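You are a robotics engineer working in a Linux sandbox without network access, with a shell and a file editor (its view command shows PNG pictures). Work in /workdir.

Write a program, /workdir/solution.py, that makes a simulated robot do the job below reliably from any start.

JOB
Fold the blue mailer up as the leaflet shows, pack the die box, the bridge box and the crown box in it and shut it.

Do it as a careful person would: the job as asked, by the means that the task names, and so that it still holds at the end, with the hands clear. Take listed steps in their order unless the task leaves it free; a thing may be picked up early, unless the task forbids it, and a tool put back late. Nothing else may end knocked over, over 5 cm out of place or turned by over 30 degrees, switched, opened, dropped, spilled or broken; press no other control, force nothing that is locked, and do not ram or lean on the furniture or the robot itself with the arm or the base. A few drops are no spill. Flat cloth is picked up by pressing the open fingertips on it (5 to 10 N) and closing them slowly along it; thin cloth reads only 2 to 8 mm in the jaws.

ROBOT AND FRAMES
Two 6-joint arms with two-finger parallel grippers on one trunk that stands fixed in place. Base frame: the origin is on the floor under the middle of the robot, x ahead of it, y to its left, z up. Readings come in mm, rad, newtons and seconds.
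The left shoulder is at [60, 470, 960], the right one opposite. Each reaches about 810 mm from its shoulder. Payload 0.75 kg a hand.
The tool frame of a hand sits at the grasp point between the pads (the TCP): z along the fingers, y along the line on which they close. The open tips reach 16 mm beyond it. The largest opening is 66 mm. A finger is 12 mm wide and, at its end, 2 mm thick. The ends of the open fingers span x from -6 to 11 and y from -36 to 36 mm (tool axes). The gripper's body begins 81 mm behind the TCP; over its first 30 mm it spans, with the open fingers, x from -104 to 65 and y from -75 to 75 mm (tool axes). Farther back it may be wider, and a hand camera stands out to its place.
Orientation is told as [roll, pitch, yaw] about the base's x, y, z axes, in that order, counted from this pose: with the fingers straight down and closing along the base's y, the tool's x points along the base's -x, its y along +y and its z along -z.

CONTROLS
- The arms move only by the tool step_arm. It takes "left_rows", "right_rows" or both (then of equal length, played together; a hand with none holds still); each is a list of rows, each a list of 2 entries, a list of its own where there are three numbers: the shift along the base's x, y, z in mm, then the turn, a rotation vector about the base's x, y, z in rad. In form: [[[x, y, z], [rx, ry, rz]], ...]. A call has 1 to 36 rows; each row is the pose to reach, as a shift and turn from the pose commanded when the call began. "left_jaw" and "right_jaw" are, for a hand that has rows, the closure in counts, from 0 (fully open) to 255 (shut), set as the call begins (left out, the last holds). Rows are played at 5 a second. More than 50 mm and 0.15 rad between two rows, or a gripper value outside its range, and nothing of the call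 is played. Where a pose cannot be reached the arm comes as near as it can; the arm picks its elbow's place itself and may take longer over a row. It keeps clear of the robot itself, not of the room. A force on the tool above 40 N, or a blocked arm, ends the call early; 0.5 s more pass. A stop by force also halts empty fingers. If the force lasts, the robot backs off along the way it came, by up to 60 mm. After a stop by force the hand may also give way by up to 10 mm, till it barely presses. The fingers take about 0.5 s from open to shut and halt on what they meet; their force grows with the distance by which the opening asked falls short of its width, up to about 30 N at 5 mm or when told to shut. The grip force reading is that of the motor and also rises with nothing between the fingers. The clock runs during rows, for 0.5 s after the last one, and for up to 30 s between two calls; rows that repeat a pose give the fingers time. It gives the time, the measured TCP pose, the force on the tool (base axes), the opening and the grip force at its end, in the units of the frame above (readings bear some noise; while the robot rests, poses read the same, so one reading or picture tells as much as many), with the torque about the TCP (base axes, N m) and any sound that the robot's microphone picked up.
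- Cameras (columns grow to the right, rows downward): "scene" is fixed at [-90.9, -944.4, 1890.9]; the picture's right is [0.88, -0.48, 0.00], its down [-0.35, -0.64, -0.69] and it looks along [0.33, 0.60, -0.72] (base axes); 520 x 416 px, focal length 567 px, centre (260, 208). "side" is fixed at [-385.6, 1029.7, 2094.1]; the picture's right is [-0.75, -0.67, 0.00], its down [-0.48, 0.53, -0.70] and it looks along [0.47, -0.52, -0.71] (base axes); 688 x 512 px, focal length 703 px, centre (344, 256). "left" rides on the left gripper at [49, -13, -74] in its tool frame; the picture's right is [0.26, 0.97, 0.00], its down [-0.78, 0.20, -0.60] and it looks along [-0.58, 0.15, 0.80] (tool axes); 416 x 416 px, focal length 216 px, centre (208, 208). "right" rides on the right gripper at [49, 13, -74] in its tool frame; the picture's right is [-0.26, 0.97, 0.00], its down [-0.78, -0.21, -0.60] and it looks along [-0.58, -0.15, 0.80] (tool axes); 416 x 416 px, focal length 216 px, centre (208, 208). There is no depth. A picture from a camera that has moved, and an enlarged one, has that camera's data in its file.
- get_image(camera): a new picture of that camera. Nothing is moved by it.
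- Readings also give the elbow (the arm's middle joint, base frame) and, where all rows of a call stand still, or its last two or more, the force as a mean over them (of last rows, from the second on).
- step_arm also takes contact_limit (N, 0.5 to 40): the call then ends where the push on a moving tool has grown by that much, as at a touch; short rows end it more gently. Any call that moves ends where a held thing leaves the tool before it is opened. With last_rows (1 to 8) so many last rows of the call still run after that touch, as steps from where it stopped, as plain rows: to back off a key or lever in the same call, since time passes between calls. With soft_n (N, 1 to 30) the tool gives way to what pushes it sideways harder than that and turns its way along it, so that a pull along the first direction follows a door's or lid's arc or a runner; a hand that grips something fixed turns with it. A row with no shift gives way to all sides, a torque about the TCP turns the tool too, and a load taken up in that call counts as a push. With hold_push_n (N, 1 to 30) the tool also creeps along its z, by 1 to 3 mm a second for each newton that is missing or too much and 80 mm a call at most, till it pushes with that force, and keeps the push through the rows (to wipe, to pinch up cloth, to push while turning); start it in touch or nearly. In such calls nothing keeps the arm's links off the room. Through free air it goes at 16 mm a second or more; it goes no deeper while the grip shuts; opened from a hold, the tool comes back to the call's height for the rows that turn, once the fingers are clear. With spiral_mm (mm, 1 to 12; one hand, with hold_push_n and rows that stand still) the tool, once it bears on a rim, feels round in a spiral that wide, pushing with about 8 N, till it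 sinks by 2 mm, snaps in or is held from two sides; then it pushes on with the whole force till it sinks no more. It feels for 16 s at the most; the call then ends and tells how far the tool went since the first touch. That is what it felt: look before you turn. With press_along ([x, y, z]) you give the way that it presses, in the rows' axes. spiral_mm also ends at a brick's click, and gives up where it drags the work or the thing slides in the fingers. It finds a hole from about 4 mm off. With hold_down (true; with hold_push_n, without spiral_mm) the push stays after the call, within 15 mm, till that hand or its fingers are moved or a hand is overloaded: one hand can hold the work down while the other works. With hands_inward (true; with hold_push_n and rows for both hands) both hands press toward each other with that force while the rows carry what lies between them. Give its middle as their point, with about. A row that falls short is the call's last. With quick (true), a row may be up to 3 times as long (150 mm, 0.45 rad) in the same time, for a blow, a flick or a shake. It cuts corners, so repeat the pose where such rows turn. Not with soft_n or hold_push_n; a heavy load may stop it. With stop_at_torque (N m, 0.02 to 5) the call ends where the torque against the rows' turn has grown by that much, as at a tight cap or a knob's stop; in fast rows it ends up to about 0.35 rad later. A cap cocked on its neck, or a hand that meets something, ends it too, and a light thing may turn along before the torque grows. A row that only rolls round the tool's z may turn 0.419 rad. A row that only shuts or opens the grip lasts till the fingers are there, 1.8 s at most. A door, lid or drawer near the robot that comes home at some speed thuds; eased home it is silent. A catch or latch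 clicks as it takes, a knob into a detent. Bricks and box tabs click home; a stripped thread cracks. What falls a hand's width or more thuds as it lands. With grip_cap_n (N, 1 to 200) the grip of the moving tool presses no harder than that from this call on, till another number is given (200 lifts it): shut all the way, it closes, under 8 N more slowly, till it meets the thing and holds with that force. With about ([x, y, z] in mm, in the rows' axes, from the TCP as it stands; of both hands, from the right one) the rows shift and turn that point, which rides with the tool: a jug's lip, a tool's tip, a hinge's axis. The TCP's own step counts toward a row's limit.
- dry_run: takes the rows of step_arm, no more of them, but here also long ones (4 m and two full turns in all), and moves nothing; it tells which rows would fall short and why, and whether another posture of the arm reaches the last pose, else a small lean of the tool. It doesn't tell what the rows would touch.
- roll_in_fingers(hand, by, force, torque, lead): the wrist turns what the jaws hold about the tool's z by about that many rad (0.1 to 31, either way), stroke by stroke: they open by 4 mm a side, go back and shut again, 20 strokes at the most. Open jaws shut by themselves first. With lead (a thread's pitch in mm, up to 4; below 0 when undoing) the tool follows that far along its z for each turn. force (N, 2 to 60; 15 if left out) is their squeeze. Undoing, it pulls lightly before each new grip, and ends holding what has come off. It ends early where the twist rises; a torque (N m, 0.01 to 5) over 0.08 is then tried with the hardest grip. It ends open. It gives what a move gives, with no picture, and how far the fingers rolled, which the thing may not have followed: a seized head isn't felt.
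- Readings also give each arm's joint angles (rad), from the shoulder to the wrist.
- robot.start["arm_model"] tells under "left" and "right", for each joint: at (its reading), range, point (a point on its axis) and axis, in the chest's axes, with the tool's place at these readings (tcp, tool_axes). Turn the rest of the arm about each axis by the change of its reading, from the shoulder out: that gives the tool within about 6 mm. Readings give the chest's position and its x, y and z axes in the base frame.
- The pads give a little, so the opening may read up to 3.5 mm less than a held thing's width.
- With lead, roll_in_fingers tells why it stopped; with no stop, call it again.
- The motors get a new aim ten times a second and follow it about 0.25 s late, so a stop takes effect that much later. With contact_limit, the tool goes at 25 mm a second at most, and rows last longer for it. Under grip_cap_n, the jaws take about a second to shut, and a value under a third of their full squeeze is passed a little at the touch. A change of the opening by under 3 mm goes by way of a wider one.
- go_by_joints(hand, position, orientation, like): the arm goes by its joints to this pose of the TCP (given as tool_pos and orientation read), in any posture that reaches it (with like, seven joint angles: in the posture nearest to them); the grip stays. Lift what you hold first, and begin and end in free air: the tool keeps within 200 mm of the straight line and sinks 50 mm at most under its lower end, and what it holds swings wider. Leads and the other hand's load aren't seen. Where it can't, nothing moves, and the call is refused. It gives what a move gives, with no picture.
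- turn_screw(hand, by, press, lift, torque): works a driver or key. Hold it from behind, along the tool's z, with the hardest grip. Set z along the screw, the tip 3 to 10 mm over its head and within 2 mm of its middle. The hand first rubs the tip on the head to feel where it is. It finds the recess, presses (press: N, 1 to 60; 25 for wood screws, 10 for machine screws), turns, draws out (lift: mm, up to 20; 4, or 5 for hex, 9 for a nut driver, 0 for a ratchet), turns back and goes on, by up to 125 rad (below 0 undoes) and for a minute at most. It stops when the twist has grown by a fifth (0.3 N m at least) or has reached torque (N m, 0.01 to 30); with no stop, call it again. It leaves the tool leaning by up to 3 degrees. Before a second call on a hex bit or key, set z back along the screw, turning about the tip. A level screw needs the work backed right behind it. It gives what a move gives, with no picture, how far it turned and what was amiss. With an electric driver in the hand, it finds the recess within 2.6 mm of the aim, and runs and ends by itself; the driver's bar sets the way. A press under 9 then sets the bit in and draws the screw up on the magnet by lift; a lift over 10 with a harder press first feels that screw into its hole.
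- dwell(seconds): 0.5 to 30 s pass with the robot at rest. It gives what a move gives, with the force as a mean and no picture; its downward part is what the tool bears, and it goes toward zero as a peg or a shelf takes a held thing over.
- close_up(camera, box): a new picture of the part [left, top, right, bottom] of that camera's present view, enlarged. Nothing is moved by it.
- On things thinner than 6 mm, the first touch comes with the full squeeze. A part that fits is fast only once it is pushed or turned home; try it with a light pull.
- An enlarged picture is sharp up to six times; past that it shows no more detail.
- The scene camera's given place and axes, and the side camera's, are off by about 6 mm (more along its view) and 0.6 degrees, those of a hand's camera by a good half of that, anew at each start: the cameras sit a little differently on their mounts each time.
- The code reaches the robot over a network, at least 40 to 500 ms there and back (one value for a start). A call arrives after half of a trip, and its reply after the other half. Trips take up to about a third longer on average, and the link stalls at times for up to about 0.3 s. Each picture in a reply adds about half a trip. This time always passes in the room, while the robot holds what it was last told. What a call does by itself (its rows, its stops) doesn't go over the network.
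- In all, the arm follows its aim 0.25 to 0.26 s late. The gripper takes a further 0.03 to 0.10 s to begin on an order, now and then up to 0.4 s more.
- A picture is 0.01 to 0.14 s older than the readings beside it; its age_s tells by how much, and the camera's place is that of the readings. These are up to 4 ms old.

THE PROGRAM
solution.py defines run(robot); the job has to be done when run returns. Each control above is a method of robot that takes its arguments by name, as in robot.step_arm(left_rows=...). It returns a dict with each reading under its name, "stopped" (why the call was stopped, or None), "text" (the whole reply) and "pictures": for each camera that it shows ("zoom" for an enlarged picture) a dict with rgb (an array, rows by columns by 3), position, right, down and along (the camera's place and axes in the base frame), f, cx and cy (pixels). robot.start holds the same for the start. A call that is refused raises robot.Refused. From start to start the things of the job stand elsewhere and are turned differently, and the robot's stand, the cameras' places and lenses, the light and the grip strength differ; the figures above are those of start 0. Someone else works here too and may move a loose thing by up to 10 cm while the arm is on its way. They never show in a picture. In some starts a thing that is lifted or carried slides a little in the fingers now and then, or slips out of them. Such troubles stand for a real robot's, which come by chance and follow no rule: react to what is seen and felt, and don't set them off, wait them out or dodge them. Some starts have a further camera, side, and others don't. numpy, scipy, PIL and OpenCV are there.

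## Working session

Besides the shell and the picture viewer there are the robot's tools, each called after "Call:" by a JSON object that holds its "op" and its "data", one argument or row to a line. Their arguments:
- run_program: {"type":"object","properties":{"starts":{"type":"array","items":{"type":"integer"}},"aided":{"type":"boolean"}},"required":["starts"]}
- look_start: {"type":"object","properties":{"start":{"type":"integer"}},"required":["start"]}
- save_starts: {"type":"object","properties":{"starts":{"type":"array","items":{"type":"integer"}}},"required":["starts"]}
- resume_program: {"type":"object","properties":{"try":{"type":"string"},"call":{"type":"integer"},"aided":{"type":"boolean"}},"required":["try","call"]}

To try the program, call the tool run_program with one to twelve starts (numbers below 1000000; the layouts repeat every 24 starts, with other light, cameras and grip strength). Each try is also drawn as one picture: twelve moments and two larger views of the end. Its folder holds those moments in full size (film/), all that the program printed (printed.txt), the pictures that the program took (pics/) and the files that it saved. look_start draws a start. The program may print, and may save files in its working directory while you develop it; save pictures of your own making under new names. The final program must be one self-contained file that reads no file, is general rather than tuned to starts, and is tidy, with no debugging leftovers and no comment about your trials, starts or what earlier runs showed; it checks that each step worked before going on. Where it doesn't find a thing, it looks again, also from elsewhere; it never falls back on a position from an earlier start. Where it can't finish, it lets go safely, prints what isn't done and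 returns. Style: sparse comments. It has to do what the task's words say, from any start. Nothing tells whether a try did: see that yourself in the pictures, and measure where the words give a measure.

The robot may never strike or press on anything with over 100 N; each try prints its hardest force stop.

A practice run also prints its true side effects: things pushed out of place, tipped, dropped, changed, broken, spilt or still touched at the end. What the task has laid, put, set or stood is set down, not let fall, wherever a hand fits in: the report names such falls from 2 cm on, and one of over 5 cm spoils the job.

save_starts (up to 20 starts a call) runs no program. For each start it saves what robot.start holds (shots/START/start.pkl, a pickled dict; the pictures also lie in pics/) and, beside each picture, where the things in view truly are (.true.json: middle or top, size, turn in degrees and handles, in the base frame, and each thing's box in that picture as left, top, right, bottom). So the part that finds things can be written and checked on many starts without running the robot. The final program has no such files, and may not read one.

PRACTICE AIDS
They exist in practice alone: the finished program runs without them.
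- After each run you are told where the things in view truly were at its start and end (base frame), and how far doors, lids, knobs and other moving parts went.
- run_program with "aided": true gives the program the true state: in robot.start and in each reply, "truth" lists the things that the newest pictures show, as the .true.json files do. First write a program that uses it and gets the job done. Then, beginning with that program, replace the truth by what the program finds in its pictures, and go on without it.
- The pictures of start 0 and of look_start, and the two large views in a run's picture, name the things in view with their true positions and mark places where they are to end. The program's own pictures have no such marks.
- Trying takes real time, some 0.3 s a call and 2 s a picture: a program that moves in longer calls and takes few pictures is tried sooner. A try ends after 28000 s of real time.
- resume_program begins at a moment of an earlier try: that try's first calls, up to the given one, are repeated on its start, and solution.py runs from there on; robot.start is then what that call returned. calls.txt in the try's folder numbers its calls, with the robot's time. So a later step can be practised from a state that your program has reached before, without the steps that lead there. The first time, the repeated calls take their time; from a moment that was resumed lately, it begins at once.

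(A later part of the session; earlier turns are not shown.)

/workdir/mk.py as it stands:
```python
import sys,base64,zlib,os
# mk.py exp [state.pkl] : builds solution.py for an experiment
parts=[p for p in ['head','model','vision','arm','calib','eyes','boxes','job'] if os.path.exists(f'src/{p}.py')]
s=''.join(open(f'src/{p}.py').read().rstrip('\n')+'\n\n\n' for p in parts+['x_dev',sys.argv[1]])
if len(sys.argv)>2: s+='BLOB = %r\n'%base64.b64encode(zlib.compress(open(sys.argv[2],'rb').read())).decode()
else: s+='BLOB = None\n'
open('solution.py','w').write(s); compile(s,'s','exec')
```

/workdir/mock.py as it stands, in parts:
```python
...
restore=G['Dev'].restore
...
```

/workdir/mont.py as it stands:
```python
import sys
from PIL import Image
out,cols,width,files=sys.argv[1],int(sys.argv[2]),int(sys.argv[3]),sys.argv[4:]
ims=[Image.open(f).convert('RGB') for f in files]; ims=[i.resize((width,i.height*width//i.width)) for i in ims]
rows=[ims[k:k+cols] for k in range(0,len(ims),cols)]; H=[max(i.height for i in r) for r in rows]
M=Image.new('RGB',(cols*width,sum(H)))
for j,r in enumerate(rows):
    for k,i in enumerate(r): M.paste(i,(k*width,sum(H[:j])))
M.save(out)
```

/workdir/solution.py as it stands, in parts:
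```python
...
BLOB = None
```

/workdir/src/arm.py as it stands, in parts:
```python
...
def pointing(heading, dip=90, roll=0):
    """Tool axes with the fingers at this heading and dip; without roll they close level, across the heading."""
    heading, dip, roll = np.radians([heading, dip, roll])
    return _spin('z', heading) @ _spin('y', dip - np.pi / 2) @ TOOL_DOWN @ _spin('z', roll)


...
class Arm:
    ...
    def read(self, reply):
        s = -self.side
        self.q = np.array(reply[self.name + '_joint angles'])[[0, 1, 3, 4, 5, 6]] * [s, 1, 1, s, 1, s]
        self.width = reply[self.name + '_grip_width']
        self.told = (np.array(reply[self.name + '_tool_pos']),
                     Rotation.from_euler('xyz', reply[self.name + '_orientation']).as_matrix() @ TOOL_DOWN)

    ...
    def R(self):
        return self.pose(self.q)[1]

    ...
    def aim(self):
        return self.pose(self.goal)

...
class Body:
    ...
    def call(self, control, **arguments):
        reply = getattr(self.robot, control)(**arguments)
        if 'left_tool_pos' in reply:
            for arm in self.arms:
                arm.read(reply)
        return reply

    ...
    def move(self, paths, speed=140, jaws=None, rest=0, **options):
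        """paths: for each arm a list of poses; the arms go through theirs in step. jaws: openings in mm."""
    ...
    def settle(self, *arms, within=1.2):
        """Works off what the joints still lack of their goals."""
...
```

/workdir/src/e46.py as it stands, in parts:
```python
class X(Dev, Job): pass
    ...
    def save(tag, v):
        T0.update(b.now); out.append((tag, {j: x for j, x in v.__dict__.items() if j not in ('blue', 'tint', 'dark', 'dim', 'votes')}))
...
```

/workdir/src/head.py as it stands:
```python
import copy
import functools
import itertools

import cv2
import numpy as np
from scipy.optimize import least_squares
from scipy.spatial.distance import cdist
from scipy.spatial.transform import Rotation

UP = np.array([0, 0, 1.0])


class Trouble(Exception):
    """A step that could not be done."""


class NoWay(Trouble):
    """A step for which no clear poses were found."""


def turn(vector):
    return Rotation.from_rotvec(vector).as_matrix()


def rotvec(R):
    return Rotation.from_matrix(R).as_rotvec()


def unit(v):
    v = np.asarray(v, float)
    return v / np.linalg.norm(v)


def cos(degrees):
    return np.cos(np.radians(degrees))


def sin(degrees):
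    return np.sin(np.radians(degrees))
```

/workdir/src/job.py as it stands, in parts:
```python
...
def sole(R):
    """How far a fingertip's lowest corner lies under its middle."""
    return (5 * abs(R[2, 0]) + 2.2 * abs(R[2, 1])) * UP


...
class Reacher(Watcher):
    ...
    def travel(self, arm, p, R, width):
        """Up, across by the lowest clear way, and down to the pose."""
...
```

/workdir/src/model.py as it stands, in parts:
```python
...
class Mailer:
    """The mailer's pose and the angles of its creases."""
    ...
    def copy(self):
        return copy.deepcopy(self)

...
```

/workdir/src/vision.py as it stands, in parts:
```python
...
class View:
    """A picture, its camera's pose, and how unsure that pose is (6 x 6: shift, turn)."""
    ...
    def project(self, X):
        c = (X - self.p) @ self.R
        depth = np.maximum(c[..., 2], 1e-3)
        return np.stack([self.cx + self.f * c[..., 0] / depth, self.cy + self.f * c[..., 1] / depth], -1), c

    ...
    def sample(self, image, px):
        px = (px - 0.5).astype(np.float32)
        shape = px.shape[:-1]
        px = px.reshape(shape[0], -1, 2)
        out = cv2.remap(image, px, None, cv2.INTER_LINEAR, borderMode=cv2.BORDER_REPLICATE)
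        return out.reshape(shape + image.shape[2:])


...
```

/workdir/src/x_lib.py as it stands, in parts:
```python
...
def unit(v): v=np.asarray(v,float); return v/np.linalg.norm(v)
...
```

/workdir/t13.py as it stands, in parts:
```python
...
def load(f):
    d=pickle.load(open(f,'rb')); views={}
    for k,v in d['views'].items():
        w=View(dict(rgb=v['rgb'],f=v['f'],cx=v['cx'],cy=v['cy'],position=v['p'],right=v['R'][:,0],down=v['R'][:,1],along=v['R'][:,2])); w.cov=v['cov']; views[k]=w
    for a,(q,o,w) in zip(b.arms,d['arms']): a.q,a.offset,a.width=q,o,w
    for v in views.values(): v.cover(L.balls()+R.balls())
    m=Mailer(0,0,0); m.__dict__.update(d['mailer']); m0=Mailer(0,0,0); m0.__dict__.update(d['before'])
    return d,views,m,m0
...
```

```bash
cd /workdir && cat t18.py t19.py; python t18.py; cat shots/0/pics/*scene.true.json | python -c "import json,sys; d=json.load(sys.stdin); print(json.dumps(d)[:3500])"
```

```text
import json,glob,numpy as np
exec(open('src/head.py').read()); exec(open('src/model.py').read())
from scipy.spatial.distance import cdist
def things(s):
    T={}
    for f in glob.glob(f'shots/{s}/pics/*.true.json'):
        d=json.load(open(f)); d=d if isinstance(d,list) else d.get('things',d)
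        for t in d: T[t['name']]=t
    return T
if __name__=='__main__':
  T=things(0); print([ (k,{a:b for a,b in t.items() if a not in('name','box')}) for k,t in T.items() if 'mailer' not in k])
  for s in range(24):
    T=things(s); m=T.get('blue mailer',{})
    print(s,m.get('centre'),m.get('yaw',0)+90,*[(T[k]['centre'][:2],T[k]['yaw']) if k in T else None for k in('crown box','bridge box','die box')])
__name__='x'; exec(open('t18.py').read())
def board(s):
    T=things(s); c=np.array([T[k]['centre'][:2] for k in('crown box','bridge box','die box')]); a=unit(c[2]-c[0]); mid=(c[0]+c[2])/2+a*3
    return np.array([mid+i*a+j*np.array([-a[1],a[0]]) for i in np.linspace(-122,122,25) for j in np.linspace(-43,43,9)])
for s in range(24):
    B=board(s); out=[]
    for x,yaw in((345,-25),(380,-25),(345,-10),(380,-10),(345,10),(380,10),(345,25),(380,25)):
        for y in range(400,-50,-5):
            if cdist(Mailer(x,y,np.radians(yaw)).cloud()[:,:2],B).min()<10: break
        out.append(y+5)
    print(s,*[f'{y:4d}' for y in out])
[('die box', {'centre': [529.0, -16.0, 755.0], 'size': [50.0, 62.0, 20.0], 'yaw': -60.0, 'tilt': 0, 'foot_top_z': [745.0, 765.0]}), ('bridge box', {'centre': [452.0, -51.0, 754.0], 'size': [56.0, 38.0, 18.0], 'yaw': -66.0, 'tilt': 0, 'foot_top_z': [745.0, 763.0]}), ('crown box', {'centre': [379.0, -84.0, 754.0], 'size': [40.0, 40.0, 18.0], 'yaw': -72.0, 'tilt': 0, 'foot_top_z': [745.0, 763.0]})]
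0 [394.0, 269.0, 741.0] 11.0 ([379.0, -84.0], -72.0) ([452.0, -51.0], -66.0) ([529.0, -16.0], -60.0)
1 [328.0, 133.0, 741.0] 8.0 ([573.0, -40.0], 151.0) ([542.0, -114.0], 157.0) ([509.0, -193.0], 163.0)
2 [359.0, 93.0, 741.0] -28.0 ([393.0, -147.0], -130.0) ([460.0, -191.0], -124.0) ([530.0, -238.0], -118.0)
3 [399.0, 325.0, 741.0] 24.0 ([449.0, -31.0], -114.0) ([525.0, -55.0], -108.0) ([606.0, -81.0], -102.0)
4 [378.0, 133.0, 741.0] 19.0 ([390.0, -216.0], -65.0) ([458.0, -174.0], -59.0) ([531.0, -130.0], -53.0)
5 [389.0, 149.0, 741.0] 9.0 ([490.0, -212.0], -62.0) ([556.0, -167.0], -56.0) ([626.0, -119.0], -50.0)
6 [414.0, 211.0, 741.0] 23.0 ([661.0, -169.0], 28.0) ([616.0, -103.0], 34.0) ([568.0, -33.0], 41.0)
7 [403.0, 244.0, 741.0] -14.0 ([429.0, -64.0], -105.0) ([508.0, -76.0], -99.0) ([592.0, -89.0], -93.0)
8 [359.0, 112.0, 741.0] 11.0 ([440.0, -310.0], -69.0) ([511.0, -273.0], -63.0) ([586.0, -234.0], -56.0)
9 [364.0, 79.0, 741.0] 26.0 ([380.0, -228.0], -70.0) ([452.0, -193.0], -64.0) ([528.0, -155.0], -58.0)
10 [367.0, 187.0, 741.0] 5.0 ([647.0, -185.0], 100.0) ([570.0, -207.0], 106.0) ([488.0, -231.0], 112.0)
11 [357.0, 98.0, 741.0] -18.0 ([437.0, -217.0], -89.0) ([516.0, -207.0], -83.0) ([601.0, -196.0], -76.0)
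12 [376.0, 167.0, 741.0] -39.0 ([456.0, -178.0], -110.0) ([534.0, -197.0], -104.0) ([616.0, -217.0], -98.0)
13 [358.0, 154.0, 741.0] 19.0 ([574.0, -197.0], 8.0) ([555.0, -119.0], 14.0) ([534.0, -37.0], 20.0)
14 [378.0, 189.0, 741.0] -9.0 ([557.0, -139.0], 75.0) ([478.0, -128.0], 81.0) ([393.0, -116.0], 88.0)
15 [378.0, 190.0, 741.0] 2.0 ([448.0, -154.0], 73.0) ([370.0, -139.0], 79.0) ([286.0, -123.0], 85.0)
16 [342.0, 73.0, 741.0] -12.0 ([480.0, -174.0], -102.0) ([560.0, -182.0], -96.0) ([645.0, -190.0], -90.0)
17 [410.0, 302.0, 741.0] -21.0 ([604.0, -155.0], 84.0) ([524.0, -156.0], 90.0) ([439.0, -157.0], 96.0)
18 [397.0, 198.0, 741.0] 22.0 ([506.0, -196.0], 78.0) ([426.0, -188.0], 84.0) ([341.0, -181.0], 91.0)
19 [337.0, 310.0, 741.0] 24.0 ([373.0, 1.0], -129.0) ([440.0, -42.0], -123.0) ([512.0, -88.0], -116.0)
20 [372.0, 223.0, 741.0] 27.0 ([334.0, -169.0], -75.0) ([408.0, -140.0], -69.0) ([488.0, -110.0], -63.0)
21 [340.0, 311.0, 741.0] -25.0 ([528.0, 66.0], 176.0) ([532.0, -14.0], -178.0) ([536.0, -99.0], -171.0)
22 [374.0, 163.0, 741.0] 10.0 ([422.0, -178.0], -100.0) ([502.0, -183.0], -94.0) ([587.0, -188.0], -87.0)
23 [340.0, 135.0, 741.0] 19.0 ([492.0, -165.0], 74.0) ([413.0, -152.0], 80.0) ([330.0, -138.0], 87.0)
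{"time_s": 0.0, "things": [{"name": "blue mailer", "centre": [394.0, 269.0, 741.0], "size": [176.0, 113.0, 3.0], "yaw": -79.0, "tilt": 0, "foot_top_z": [740.0, 743.0], "box": [174, 136, 239, 182]}, {"name": "die box", "centre": [529.0, -16.0, 755.0], "size": [50.0, 62.0, 20.0], "yaw": -60.0, "tilt": 0, "foot_top_z": [745.0, 765.0], "box": [279, 187, 305, 211]}, {"name": "blue mailer inside", "top": [398.0, 269.0, 743.0], "size": [132.0, 86.0], "yaw": -79.0}, {"name": "bridge box", "centre": [452.0, -51.0, 754.0], "size": [56.0, 38.0, 18.0], "yaw": -66.0, "tilt": 0, "foot_top_z": [745.0, 763.0], "box": [262, 207, 287, 228]}, {"name": "crown box", "centre": [379.0, -84.0, 754.0], "size": [40.0, 40.0, 18.0], "yaw": -72.0, "tilt": 0, "foot_top_z": [745.0, 763.0], "box": [246, 225, 267, 238]}, {"name": "blue mailer left outer wall", "centre": [371.0, 387.0, 741.0], "moves": "turns", "axis": [0.98, 0.19, 0.0], "pivot": [377.0, 355.0, 741.0], "now": -0.0, "shut_open": [90.0, 0.0], "box": [162, 126, 203, 151]}, {"name": "blue mailer left back ear", "centre": [459.0, 393.0, 741.0], "handles": [[452.0, 412.0, 741.0]], "moves": "turns", "axis": [0.98, 0.19, 0.0], "pivot": [466.0, 369.0, 741.0], "now": 0.0, "shut_open": [90.0, 0.0], "box": [197, 123, 220, 136]}, {"name": "blue mailer back wall", "centre": [482.0, 286.0, 741.0], "moves": "turns", "axis": [0.19, -0.98, 0.0], "pivot": [449.0, 279.0, 741.0], "now": -0.0, "shut_open": [90.0, 0.0], "box": [205, 129, 255, 165]}, {"name": "blue mailer left wall top", "centre": [364.0, 423.0, 741.0], "moves": "turns", "axis": [0.98, 0.19, 0.0], "pivot": [365.0, 419.0, 741.0], "now": 0.0, "shut_open": [90.0, 0.0], "box": [162, 126, 191, 140]}, {"name": "blue mailer left front ear", "centre": [287.0, 360.0, 741.0], "handles": [[287.0, 380.0, 741.0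]], "moves": "turns", "axis": [0.98, 0.19, 0.0], "pivot": [290.0, 335.0, 741.0], "now": -0.0, "shut_open": [90.0, 0.0], "box": [152, 144, 173, 160]}, {"name": "blue mailer front wall", "centre": [307.0, 252.0, 741.0], "moves": "turns", "axis": [-0.19, 0.98, 0.0], "pivot": [339.0, 258.0, 741.0], "now": 0.0, "shut_open": [90.0, 0.0], "box": [156, 152, 207, 192]}, {"name": "blue mailer left inner wall", "centre": [357.0, 457.0, 741.0], "handles": [[353.0, 481.0, 741.0]], "moves": "turns", "axis": [0.98, 0.19, 0.0], "pivot": [364.0, 426.0, 741.0], "now": 0.0, "shut_open": [90.0, 0.0], "box": [152, 117, 190, 139]}, {"name": "blue mailer left lid wing", "centre": [548.0, 401.0, 741.0], "handles": [[555.0, 427.0, 741.0]], "moves": "turns", "axis": [0.98, 0.19, 0.0], "pivot": [551.0, 377.0, 741.0], "now": 0.0, "shut_open": [90.0, 0.0], "box": [221, 112, 247, 129]}, {"name": "blue mailer lid", "centre": [567.0, 302.0, 741.0], "moves": "turns", "axis": [0.19, -0.98, 0.0], "pivot": [513.0, 292.0, 741.0], "now": -0.0, "shut_open": [90.0, 0.0], "box": [223, 117, 280, 155]}, {"name": "blue mailer right outer wall", "centre": [417.0, 150.0, 741.0], "moves": "turns", "axis": [-0.98, -0.19, 0.0], "pivot": [411.0, 182.0, 741.0], "now": -0.0, "shut_open": [90.0, 0.0], "box": [208, 166, 252, 195]}, {"name": "blue mailer right back ear", "centre": [501.0, 177.0, 741.0], "handles": [[501.0, 158.0, 741.0]], "moves": "turns", "axis": [-0.98, -0.19, 0.0], "pivot": [498.0, 202.0, 741.0], "now": 0.0, "shut_open": [90.0, 0.0], "box": [239, 156, 261, 174]}]}
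```

View /workdir/layouts.png

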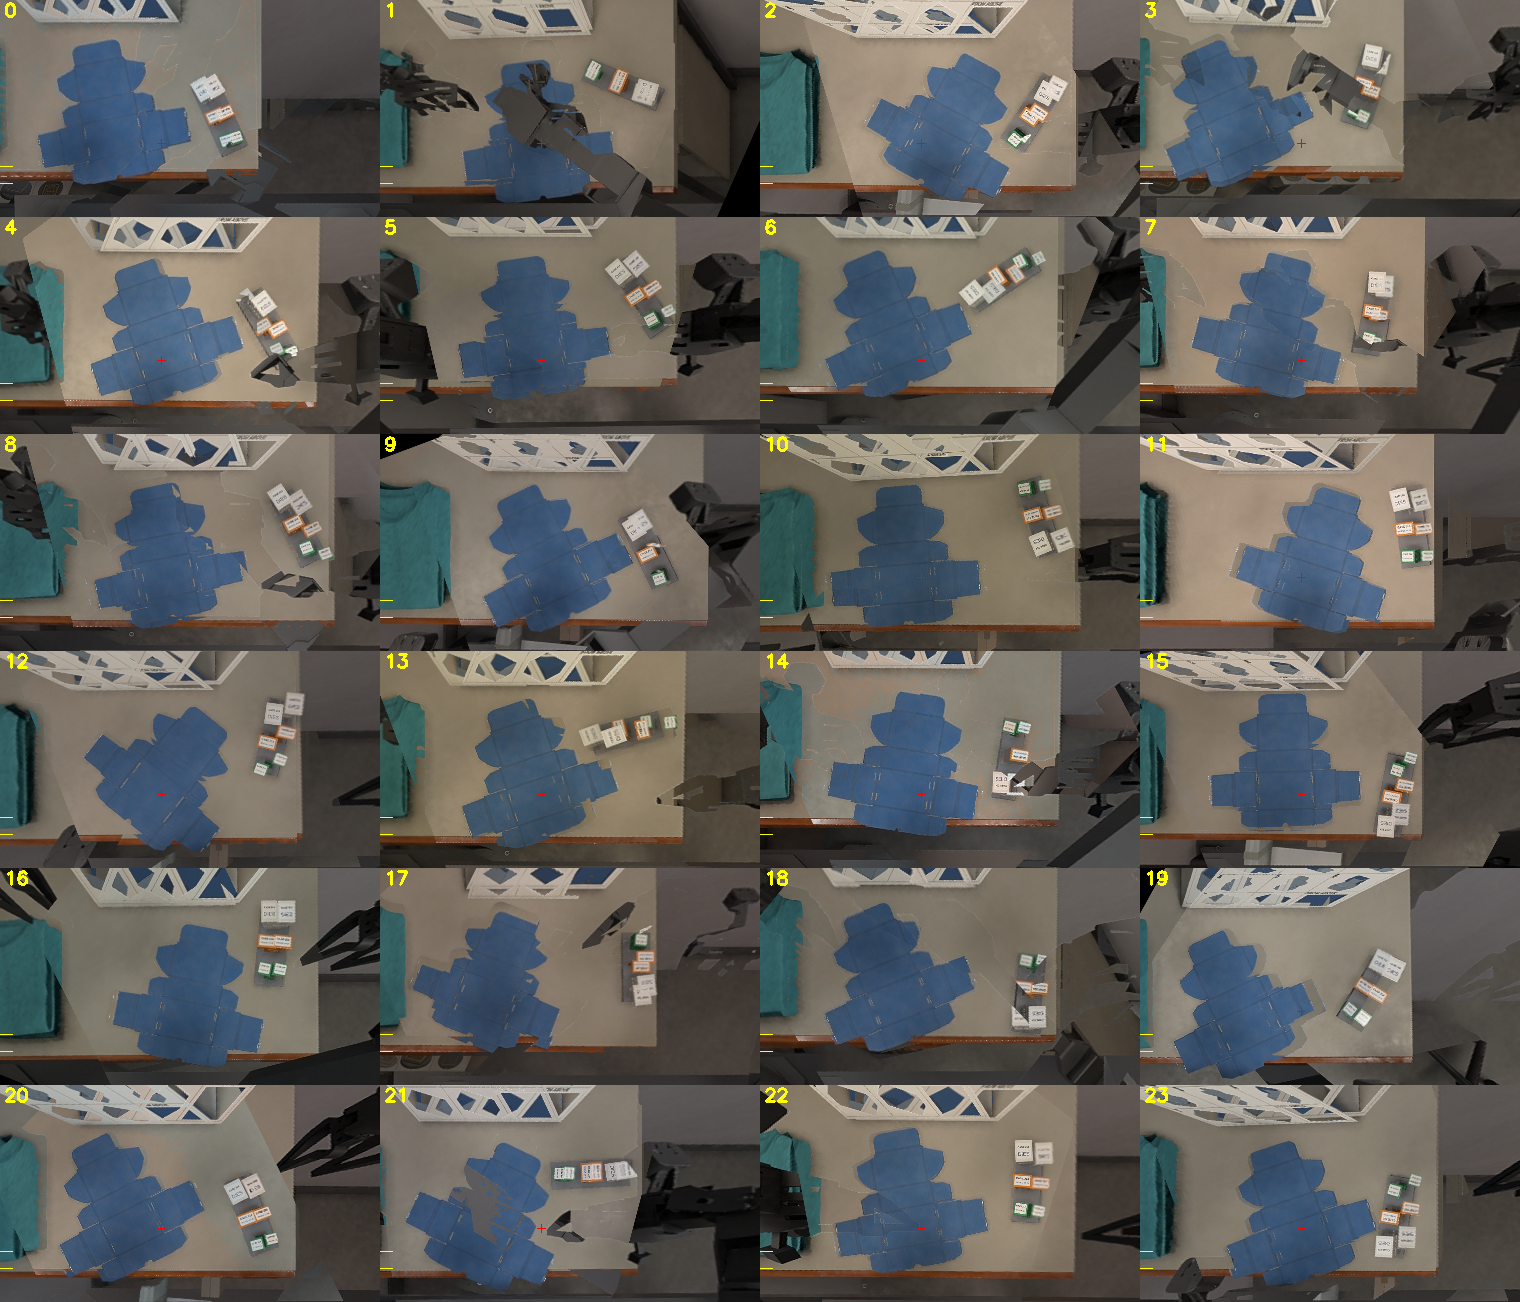

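```bash
cd /workdir && cat > t40.py <<'EOF'
import pickle, numpy as np, cv2, sys
from PIL import Image
rows=[]
for s in (0,3,6,9):
    out,T,m=pickle.load(open(f'runs/105_start{s}/boxes.pkl','rb'))
    d=dict(out)
    print(s,[t for t,_ in out],T['dispatch board'] if 'dispatch board' in T else None, [k for k in T if 'mailer' not in k])
    ims=[cv2.resize(d[k]['rgb'],(d[k]['rgb'].shape[1]*330//d[k]['rgb'].shape[0],330)) if k in d else np.zeros((330,443,3),np.uint8) for k in ('scene','side','over','die')]
    rows.append(np.hstack(ims))
W=max(r.shape[1] for r in rows)
Image.fromarray(np.vstack([np.pad(r,((0,0),(0,W-r.shape[1]),(0,0))) for r in rows])).save('m.png')
EOF
python t40.py
```

```text
0 ['scene', 'side', 'over', 'over2', 'die', 'bridge', 'crown'] {'name': 'dispatch board', 'centre': [456.0, -49.0, 742.0], 'size': [85.0, 240.0, 5.0], 'yaw': -66.0, 'tilt': 0, 'foot_top_z': [740.0, 745.0]} ['die box', 'bridge box', 'crown box', 'folded teal shirt', 'dispatch board']
3 ['side', 'scene', 'over', 'over2', 'die', 'bridge', 'crown'] {'name': 'dispatch board', 'centre': [530.0, -57.0, 742.0], 'size': [85.0, 240.0, 5.0], 'yaw': -108.0, 'tilt': 0, 'foot_top_z': [740.0, 745.0]} ['die box', 'bridge box', 'crown box', 'folded teal shirt', 'dispatch board']
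6 ['scene', 'side', 'over', 'over2', 'die', 'bridge', 'crown'] {'name': 'dispatch board', 'centre': [613.0, -99.0, 742.0], 'size': [85.0, 240.0, 5.0], 'yaw': 35.0, 'tilt': 0, 'foot_top_z': [740.0, 745.0]} ['die box', 'bridge box', 'crown box', 'folded teal shirt', 'dispatch board']
9 ['side', 'scene', 'over', 'over2', 'die', 'bridge', 'crown'] {'name': 'dispatch board', 'centre': [456.0, -190.0, 742.0], 'size': [85.0, 240.0, 5.0], 'yaw': -64.0, 'tilt': 0, 'foot_top_z': [740.0, 745.0]} ['die box', 'bridge box', 'crown box', 'folded teal shirt', 'dispatch board']
```

View /workdir/m.png

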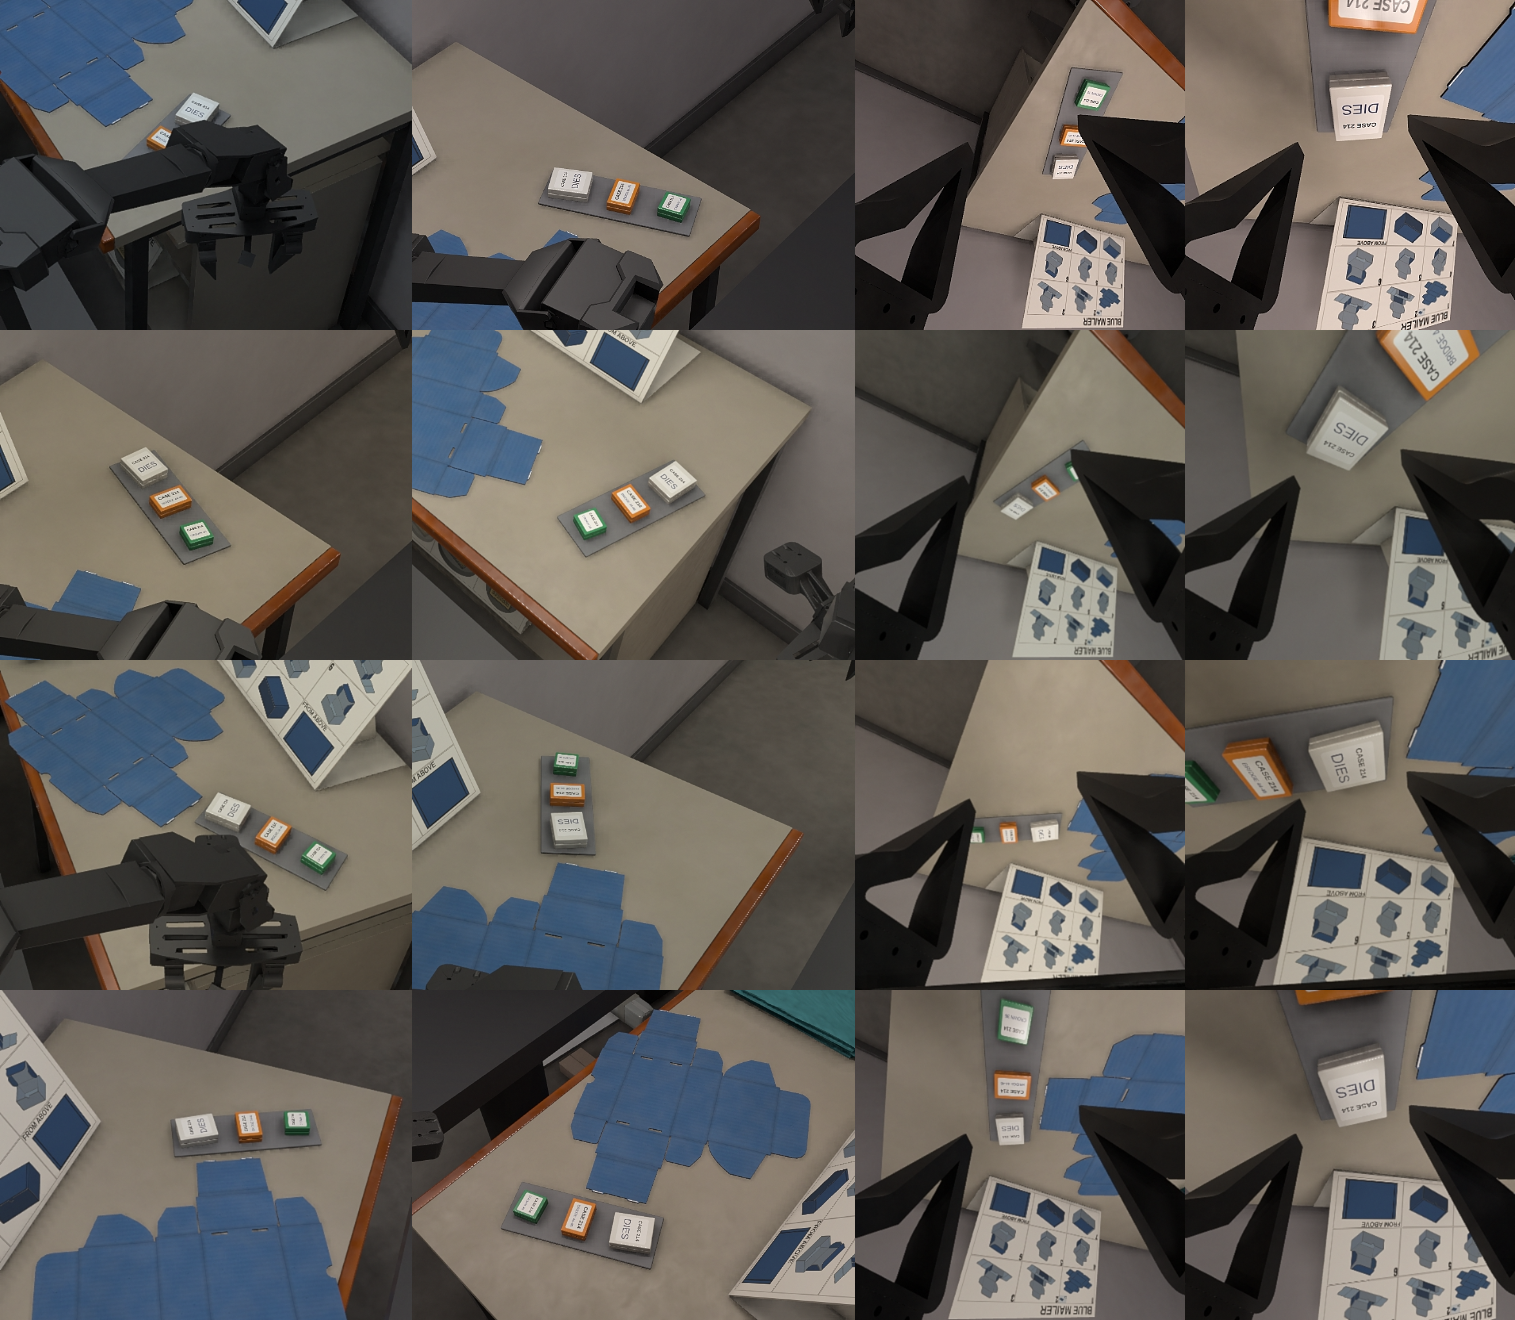

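```bash
cd /workdir
cat > src/e47.py <<'EOF'
class X(Dev, Job): pass
def run(robot):
    b = X.__new__(X).restore(robot, BLOB); L, R = b.arms; b.T = {}
    def show(tag):
        if not b.real: return
        b.call('get_image', camera='right'); n = b.now
        print(tag, b.calls, R.p, R.p - R.aim[0], b.last['right_ft_force'], [(k[:3], n[k]['centre'], n[k]['yaw']) for k in ('dispatch board', 'bridge box', 'die box') if k in n])
    def pose(c, yaw, lean):
        Q = pointing(yaw + 90, 90 - lean)
        return np.r_[c, 745] + sole(Q), Q
    c0, c1 = np.array([452., -51]), np.array([585., -110])
    p, Q = pose(c0, 24, 22)
    b.travel(R, p + 40 * UP, Q, 56); b.settle(R); show('above')
    b.move({R: [(p + 3 * UP, Q)]}, speed=50); b.settle(R); show('near')
    N = 8; way = np.r_[unit(c1 - c0), 0]
    b.move({R: [(p - 2 * UP, Q, -N * UP)]}, speed=30, rest=1); show('pressed')
    for t in (.15, .4, .7, 1):
        b.move({R: [(pose(c0 + t * (c1 - c0), 24 * (1 - t), 22)[0] - 2 * UP, pose(c0, 24 * (1 - t), 22)[1], -N * UP + 3 * way)]}, speed=40, rest=1); show(f't{t}')
    b.move({R: [(R.p + 2 * UP, R.R)]}); b.move({R: [(R.p + 50 * UP, R.R)]}); show('off')
EOF
python mk.py e47 runs/105_start0/state_cal.pkl && python mock.py
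```

```text
(no output)
```

Call:
{"op": "resume_program", "data": {
  "try": "105_start0",
  "call": 24,
  "aided": true
}}

```text
start 0: the program crashed; ended at 52 s after 15 calls; force stops 1, the hardest at 40 N; side effects: none; picture: runs/106_start0/film.png
truly, at the start (base frame, mm): blue mailer middle [394.0, 269.0, 741.0], turned -79.0 degrees; die box middle [529.0, -16.0, 755.0], turned -60.0 degrees; blue mailer inside top [398.0, 269.0, 743.0], turned -79.0 degrees; bridge box middle [452.0, -51.0, 754.0], turned -66.0 degrees; crown box middle [379.0, -84.0, 754.0], turned -72.0 degrees; blue mailer left outer wall middle [371.0, 387.0, 741.0], turned to -0.0 degrees (shut 90.0, open 0.0); blue mailer left back ear middle [459.0, 393.0, 741.0], turned to 0.0 degrees (shut 90.0, open 0.0); blue mailer back wall middle [482.0, 286.0, 741.0], turned to -0.0 degrees (shut 90.0, open 0.0); blue mailer left wall top middle [364.0, 423.0, 741.0], turned to 0.0 degrees (shut 90.0, open 0.0); blue mailer left front ear middle [287.0, 360.0, 741.0], turned to -0.0 degrees (shut 90.0, open 0.0); blue mailer front wall middle [307.0, 252.0, 741.0], turned to 0.0 degrees (shut 90.0, open 0.0); blue mailer left inner wall middle [357.0, 457.0, 741.0], turned to 0.0 degrees (shut 90.0, open 0.0); blue mailer left lid wing middle [548.0, 401.0, 741.0], turned to 0.0 degrees (shut 90.0, open 0.0); blue mailer lid middle [567.0, 302.0, 741.0], turned to -0.0 degrees (shut 90.0, open 0.0); blue mailer right outer wall middle [417.0, 150.0, 741.0], turned to -0.0 degrees (shut 90.0, open 0.0); blue mailer right back ear middle [501.0, 177.0, 741.0], turned to 0.0 degrees (shut 90.0, open 0.0)
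truly, at the end (base frame, mm): blue mailer middle [394.0, 269.0, 741.0], turned -79.0 degrees; die box middle [536.0, -18.0, 755.0], turned -59.0 degrees; blue mailer inside top [398.0, 269.0, 743.0], turned -79.0 degrees; bridge box middle [470.0, -47.0, 754.0], turned -48.0 degrees; crown box middle [386.0, -86.0, 754.0], turned -72.0 degrees; dispatch board middle [463.0, -51.0, 742.0], turned -65.0 degrees; blue mailer right inner wall middle [431.0, 80.0, 741.0], turned to 0.0 degrees (shut 90.0, open 0.0); blue mailer left inner wall middle [357.0, 457.0, 741.0], turned to 0.0 degrees (shut 90.0, open 0.0); blue mailer right wall top middle [424.0, 115.0, 741.0], turned to 0.0 degrees (shut 90.0, open 0.0); blue mailer left wall top middle [364.0, 423.0, 741.0], turned to 0.0 degrees (shut 90.0, open 0.0); blue mailer left outer wall middle [371.0, 387.0, 741.0], turned to -0.0 degrees (shut 90.0, open 0.0); blue mailer right outer wall middle [417.0, 150.0, 741.0], turned to -0.0 degrees (shut 90.0, open 0.0); blue mailer left back ear middle [459.0, 393.0, 741.0], turned to 0.0 degrees (shut 90.0, open 0.0); blue mailer right back ear middle [501.0, 177.0, 741.0], turned to 0.0 degrees (shut 90.0, open 0.0); blue mailer left front ear middle [287.0, 360.0, 741.0], turned to -0.0 degrees (shut 90.0, open 0.0); blue mailer right lid wing middle [587.0, 203.0, 741.0], turned to 0.0 degrees (shut 90.0, open 0.0)
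truly, parts that move: blue mailer left outer wall turns from 90 (shut) to 0 (open) degrees: -0 at the start, -0 to -0 on the way, -0 at the end; blue mailer left back ear turns from 90 (shut) to 0 (open) degrees: 0 at the start, 0 to 0 on the way, 0 at the end; blue mailer back wall turns from 90 (shut) to 0 (open) degrees: -0 at the start, -0 to -0 on the way, -0 at the end; blue mailer left wall top turns from 90 (shut) to 0 (open) degrees: 0 at the start, 0 to 0 on the way, 0 at the end; blue mailer left front ear turns from 90 (shut) to 0 (open) degrees: -0 at the start, -0 to -0 on the way, -0 at the end; blue mailer front wall turns from 90 (shut) to 0 (open) degrees: 0 at the start, 0 to 0 on the way, 0 at the end; blue mailer left inner wall turns from 90 (shut) to 0 (open) degrees: 0 at the start, 0 to 0 on the way, 0 at the end; blue mailer left lid wing turns from 90 (shut) to 0 (open) degrees: 0 at the start, 0 to 0 on the way, 0 at the end
above 30 [453.3 -51.4 785.7] [ 1.3 -0.4 -1.2] [13.0, 9.6, -5.0] [('dis', [456.0, -49.0, 742.0], -66.0), ('bri', [452.0, -51.0, 754.0], -66.0), ('die', [529.0, -16.0, 755.0], -60.0)]
near 32 [452.4 -51.7 749.5] [ 0.4 -0.7 -0.4] [-4.9, -5.8, 4.9] [('dis', [456.0, -49.0, 742.0], -66.0), ('bri', [452.0, -51.0, 754.0], -66.0), ('die', [529.0, -16.0, 755.0], -60.0)]
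pressed 34 [453.8 -51.  749.7] [ 1.8 -0.   4.8] [-2.5, -1.3, 17.4] [('dis', [456.0, -49.0, 742.0], -66.0), ('bri', [452.0, -51.0, 754.0], -66.0), ('die', [529.0, -16.0, 755.0], -60.0)]
t0.15 36 [463.3 -52.5 749.6] [-8.7  7.4  4.8] [-18.4, -2.7, 21.5] [('dis', [457.0, -49.0, 742.0], -66.0), ('bri', [452.0, -51.0, 754.0], -66.0), ('die', [530.0, -15.0, 755.0], -60.0)]
t0.4 38 [497.3 -66.4 750.1] [-7.9  8.2  5.2] [-16.3, 0.2, 18.4] [('dis', [463.0, -51.0, 742.0], -65.0), ('bri', [467.0, -49.0, 754.0], -53.0), ('die', [535.0, -18.0, 755.0], -59.0)]
   !! stopped in row 7 (right hand): the force on the tool passed its limit at 40 N (the readings are from after the stop); the commanded pose is now the measured one None []
Traceback (most recent call last):
  File "solution.py", line 1789, in run
    b.move({R: [(pose(c0 + t * (c1 - c0), 24 * (1 - t), 22)[0] - 2 * UP, pose(c0, 24 * (1 - t), 22)[1], -N * UP + 3 * way)]}, speed=40, rest=1); show(f't{t}')
    ~~~~~~^^^^^^^^^^^^^^^^^^^^^^^^^^^^^^^^^^^^^^^^^^^^^^^^^^^^^^^^^^^^^^^^^^^^^^^^^^^^^^^^^^^^^^^^^^^^^^^^^^^^^^^^^^^^^^^^^^^^^^^^^^^^^^^^^^^^^
  File "solution.py", line 681, in move
    self.play(poses, options)
    ~~~~~~~~~^^^^^^^^^^^^^^^^
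  File "solution.py", line 704, in play
    raise Trouble(f"a move was cut short: {reply['stopped'] or short[0]}")
<run_path>.Trouble: a move was cut short: stopped in row 7 (right hand): the force on the tool passed its limit at 40 N (the readings are from after the stop); the commanded pose is now the measured one
```

```bash
cd /workdir && ls runs/106_start0/pics | tail -12; python mont.py m.png 3 416 $(ls runs/106_start0/pics/*right*.png | tail -5) runs/106_start0/film/$(ls runs/106_start0/film | tail -1)
```

```text
031_zoom.json
031_zoom.png
038_right.json
038_right.png
040_right.json
040_right.png
043_right.json
043_right.png
045_right.json
045_right.png
047_right.json
047_right.png
```

View /workdir/m.png

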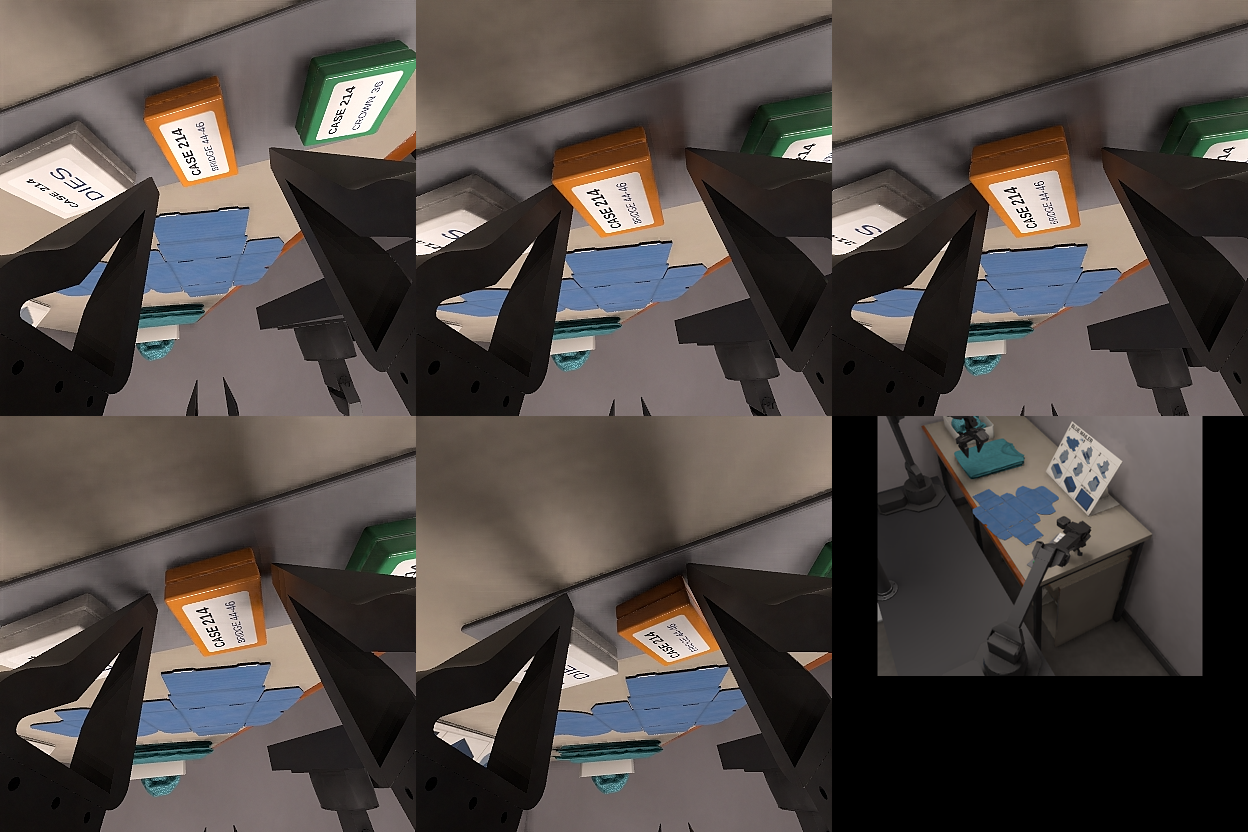

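```bash
cd /workdir
cat > t41.py <<'EOF'
import pickle, numpy as np, cv2, sys
from PIL import Image
for p in ('head','model','vision'): exec(open(f'src/{p}.py').read())
def load(s):
    out,T,m=pickle.load(open(f'runs/105_start{s}/boxes.pkl','rb')); V={}
    for k,d in out:
        v=View(dict(rgb=d['rgb'],f=d['f'],cx=d['cx'],cy=d['cy'],position=d['p'],right=d['R'][:,0],down=d['R'][:,1],along=d['R'][:,2])); V[k]=v
    M=Mailer(0,0,0); M.__dict__.update(m)
    return V,T,M
if __name__=='__main__':
  rows=[]
  for k in ('die','bridge','crown'):
    row=[]
    for s in (0,3,9,15,19,14):
        V,T,M=load(s); t=T[k+' box']; c=np.r_[t['centre'][:2],t['foot_top_z'][1]]
        g=np.mgrid[-42:42:.333,-42:42:.333].transpose(1,2,0); X=c+g@turn([0,0,np.radians(t['yaw'])])[:,:2].T
        im=V[k].sample(V[k].rgb,V[k].project(X)[0]).copy()
        a,b=np.array(t['size'][:2])/2
        cv2.rectangle(im,(int((42-b)*3),int((42-a)*3)),(int((42+b)*3),int((42+a)*3)),(0,255,255),1)
        row.append(im)
    rows.append(np.hstack(row))
  Image.fromarray(np.vstack(rows)).save('m.png')
EOF
python t41.py
```

```text
(no output)
```

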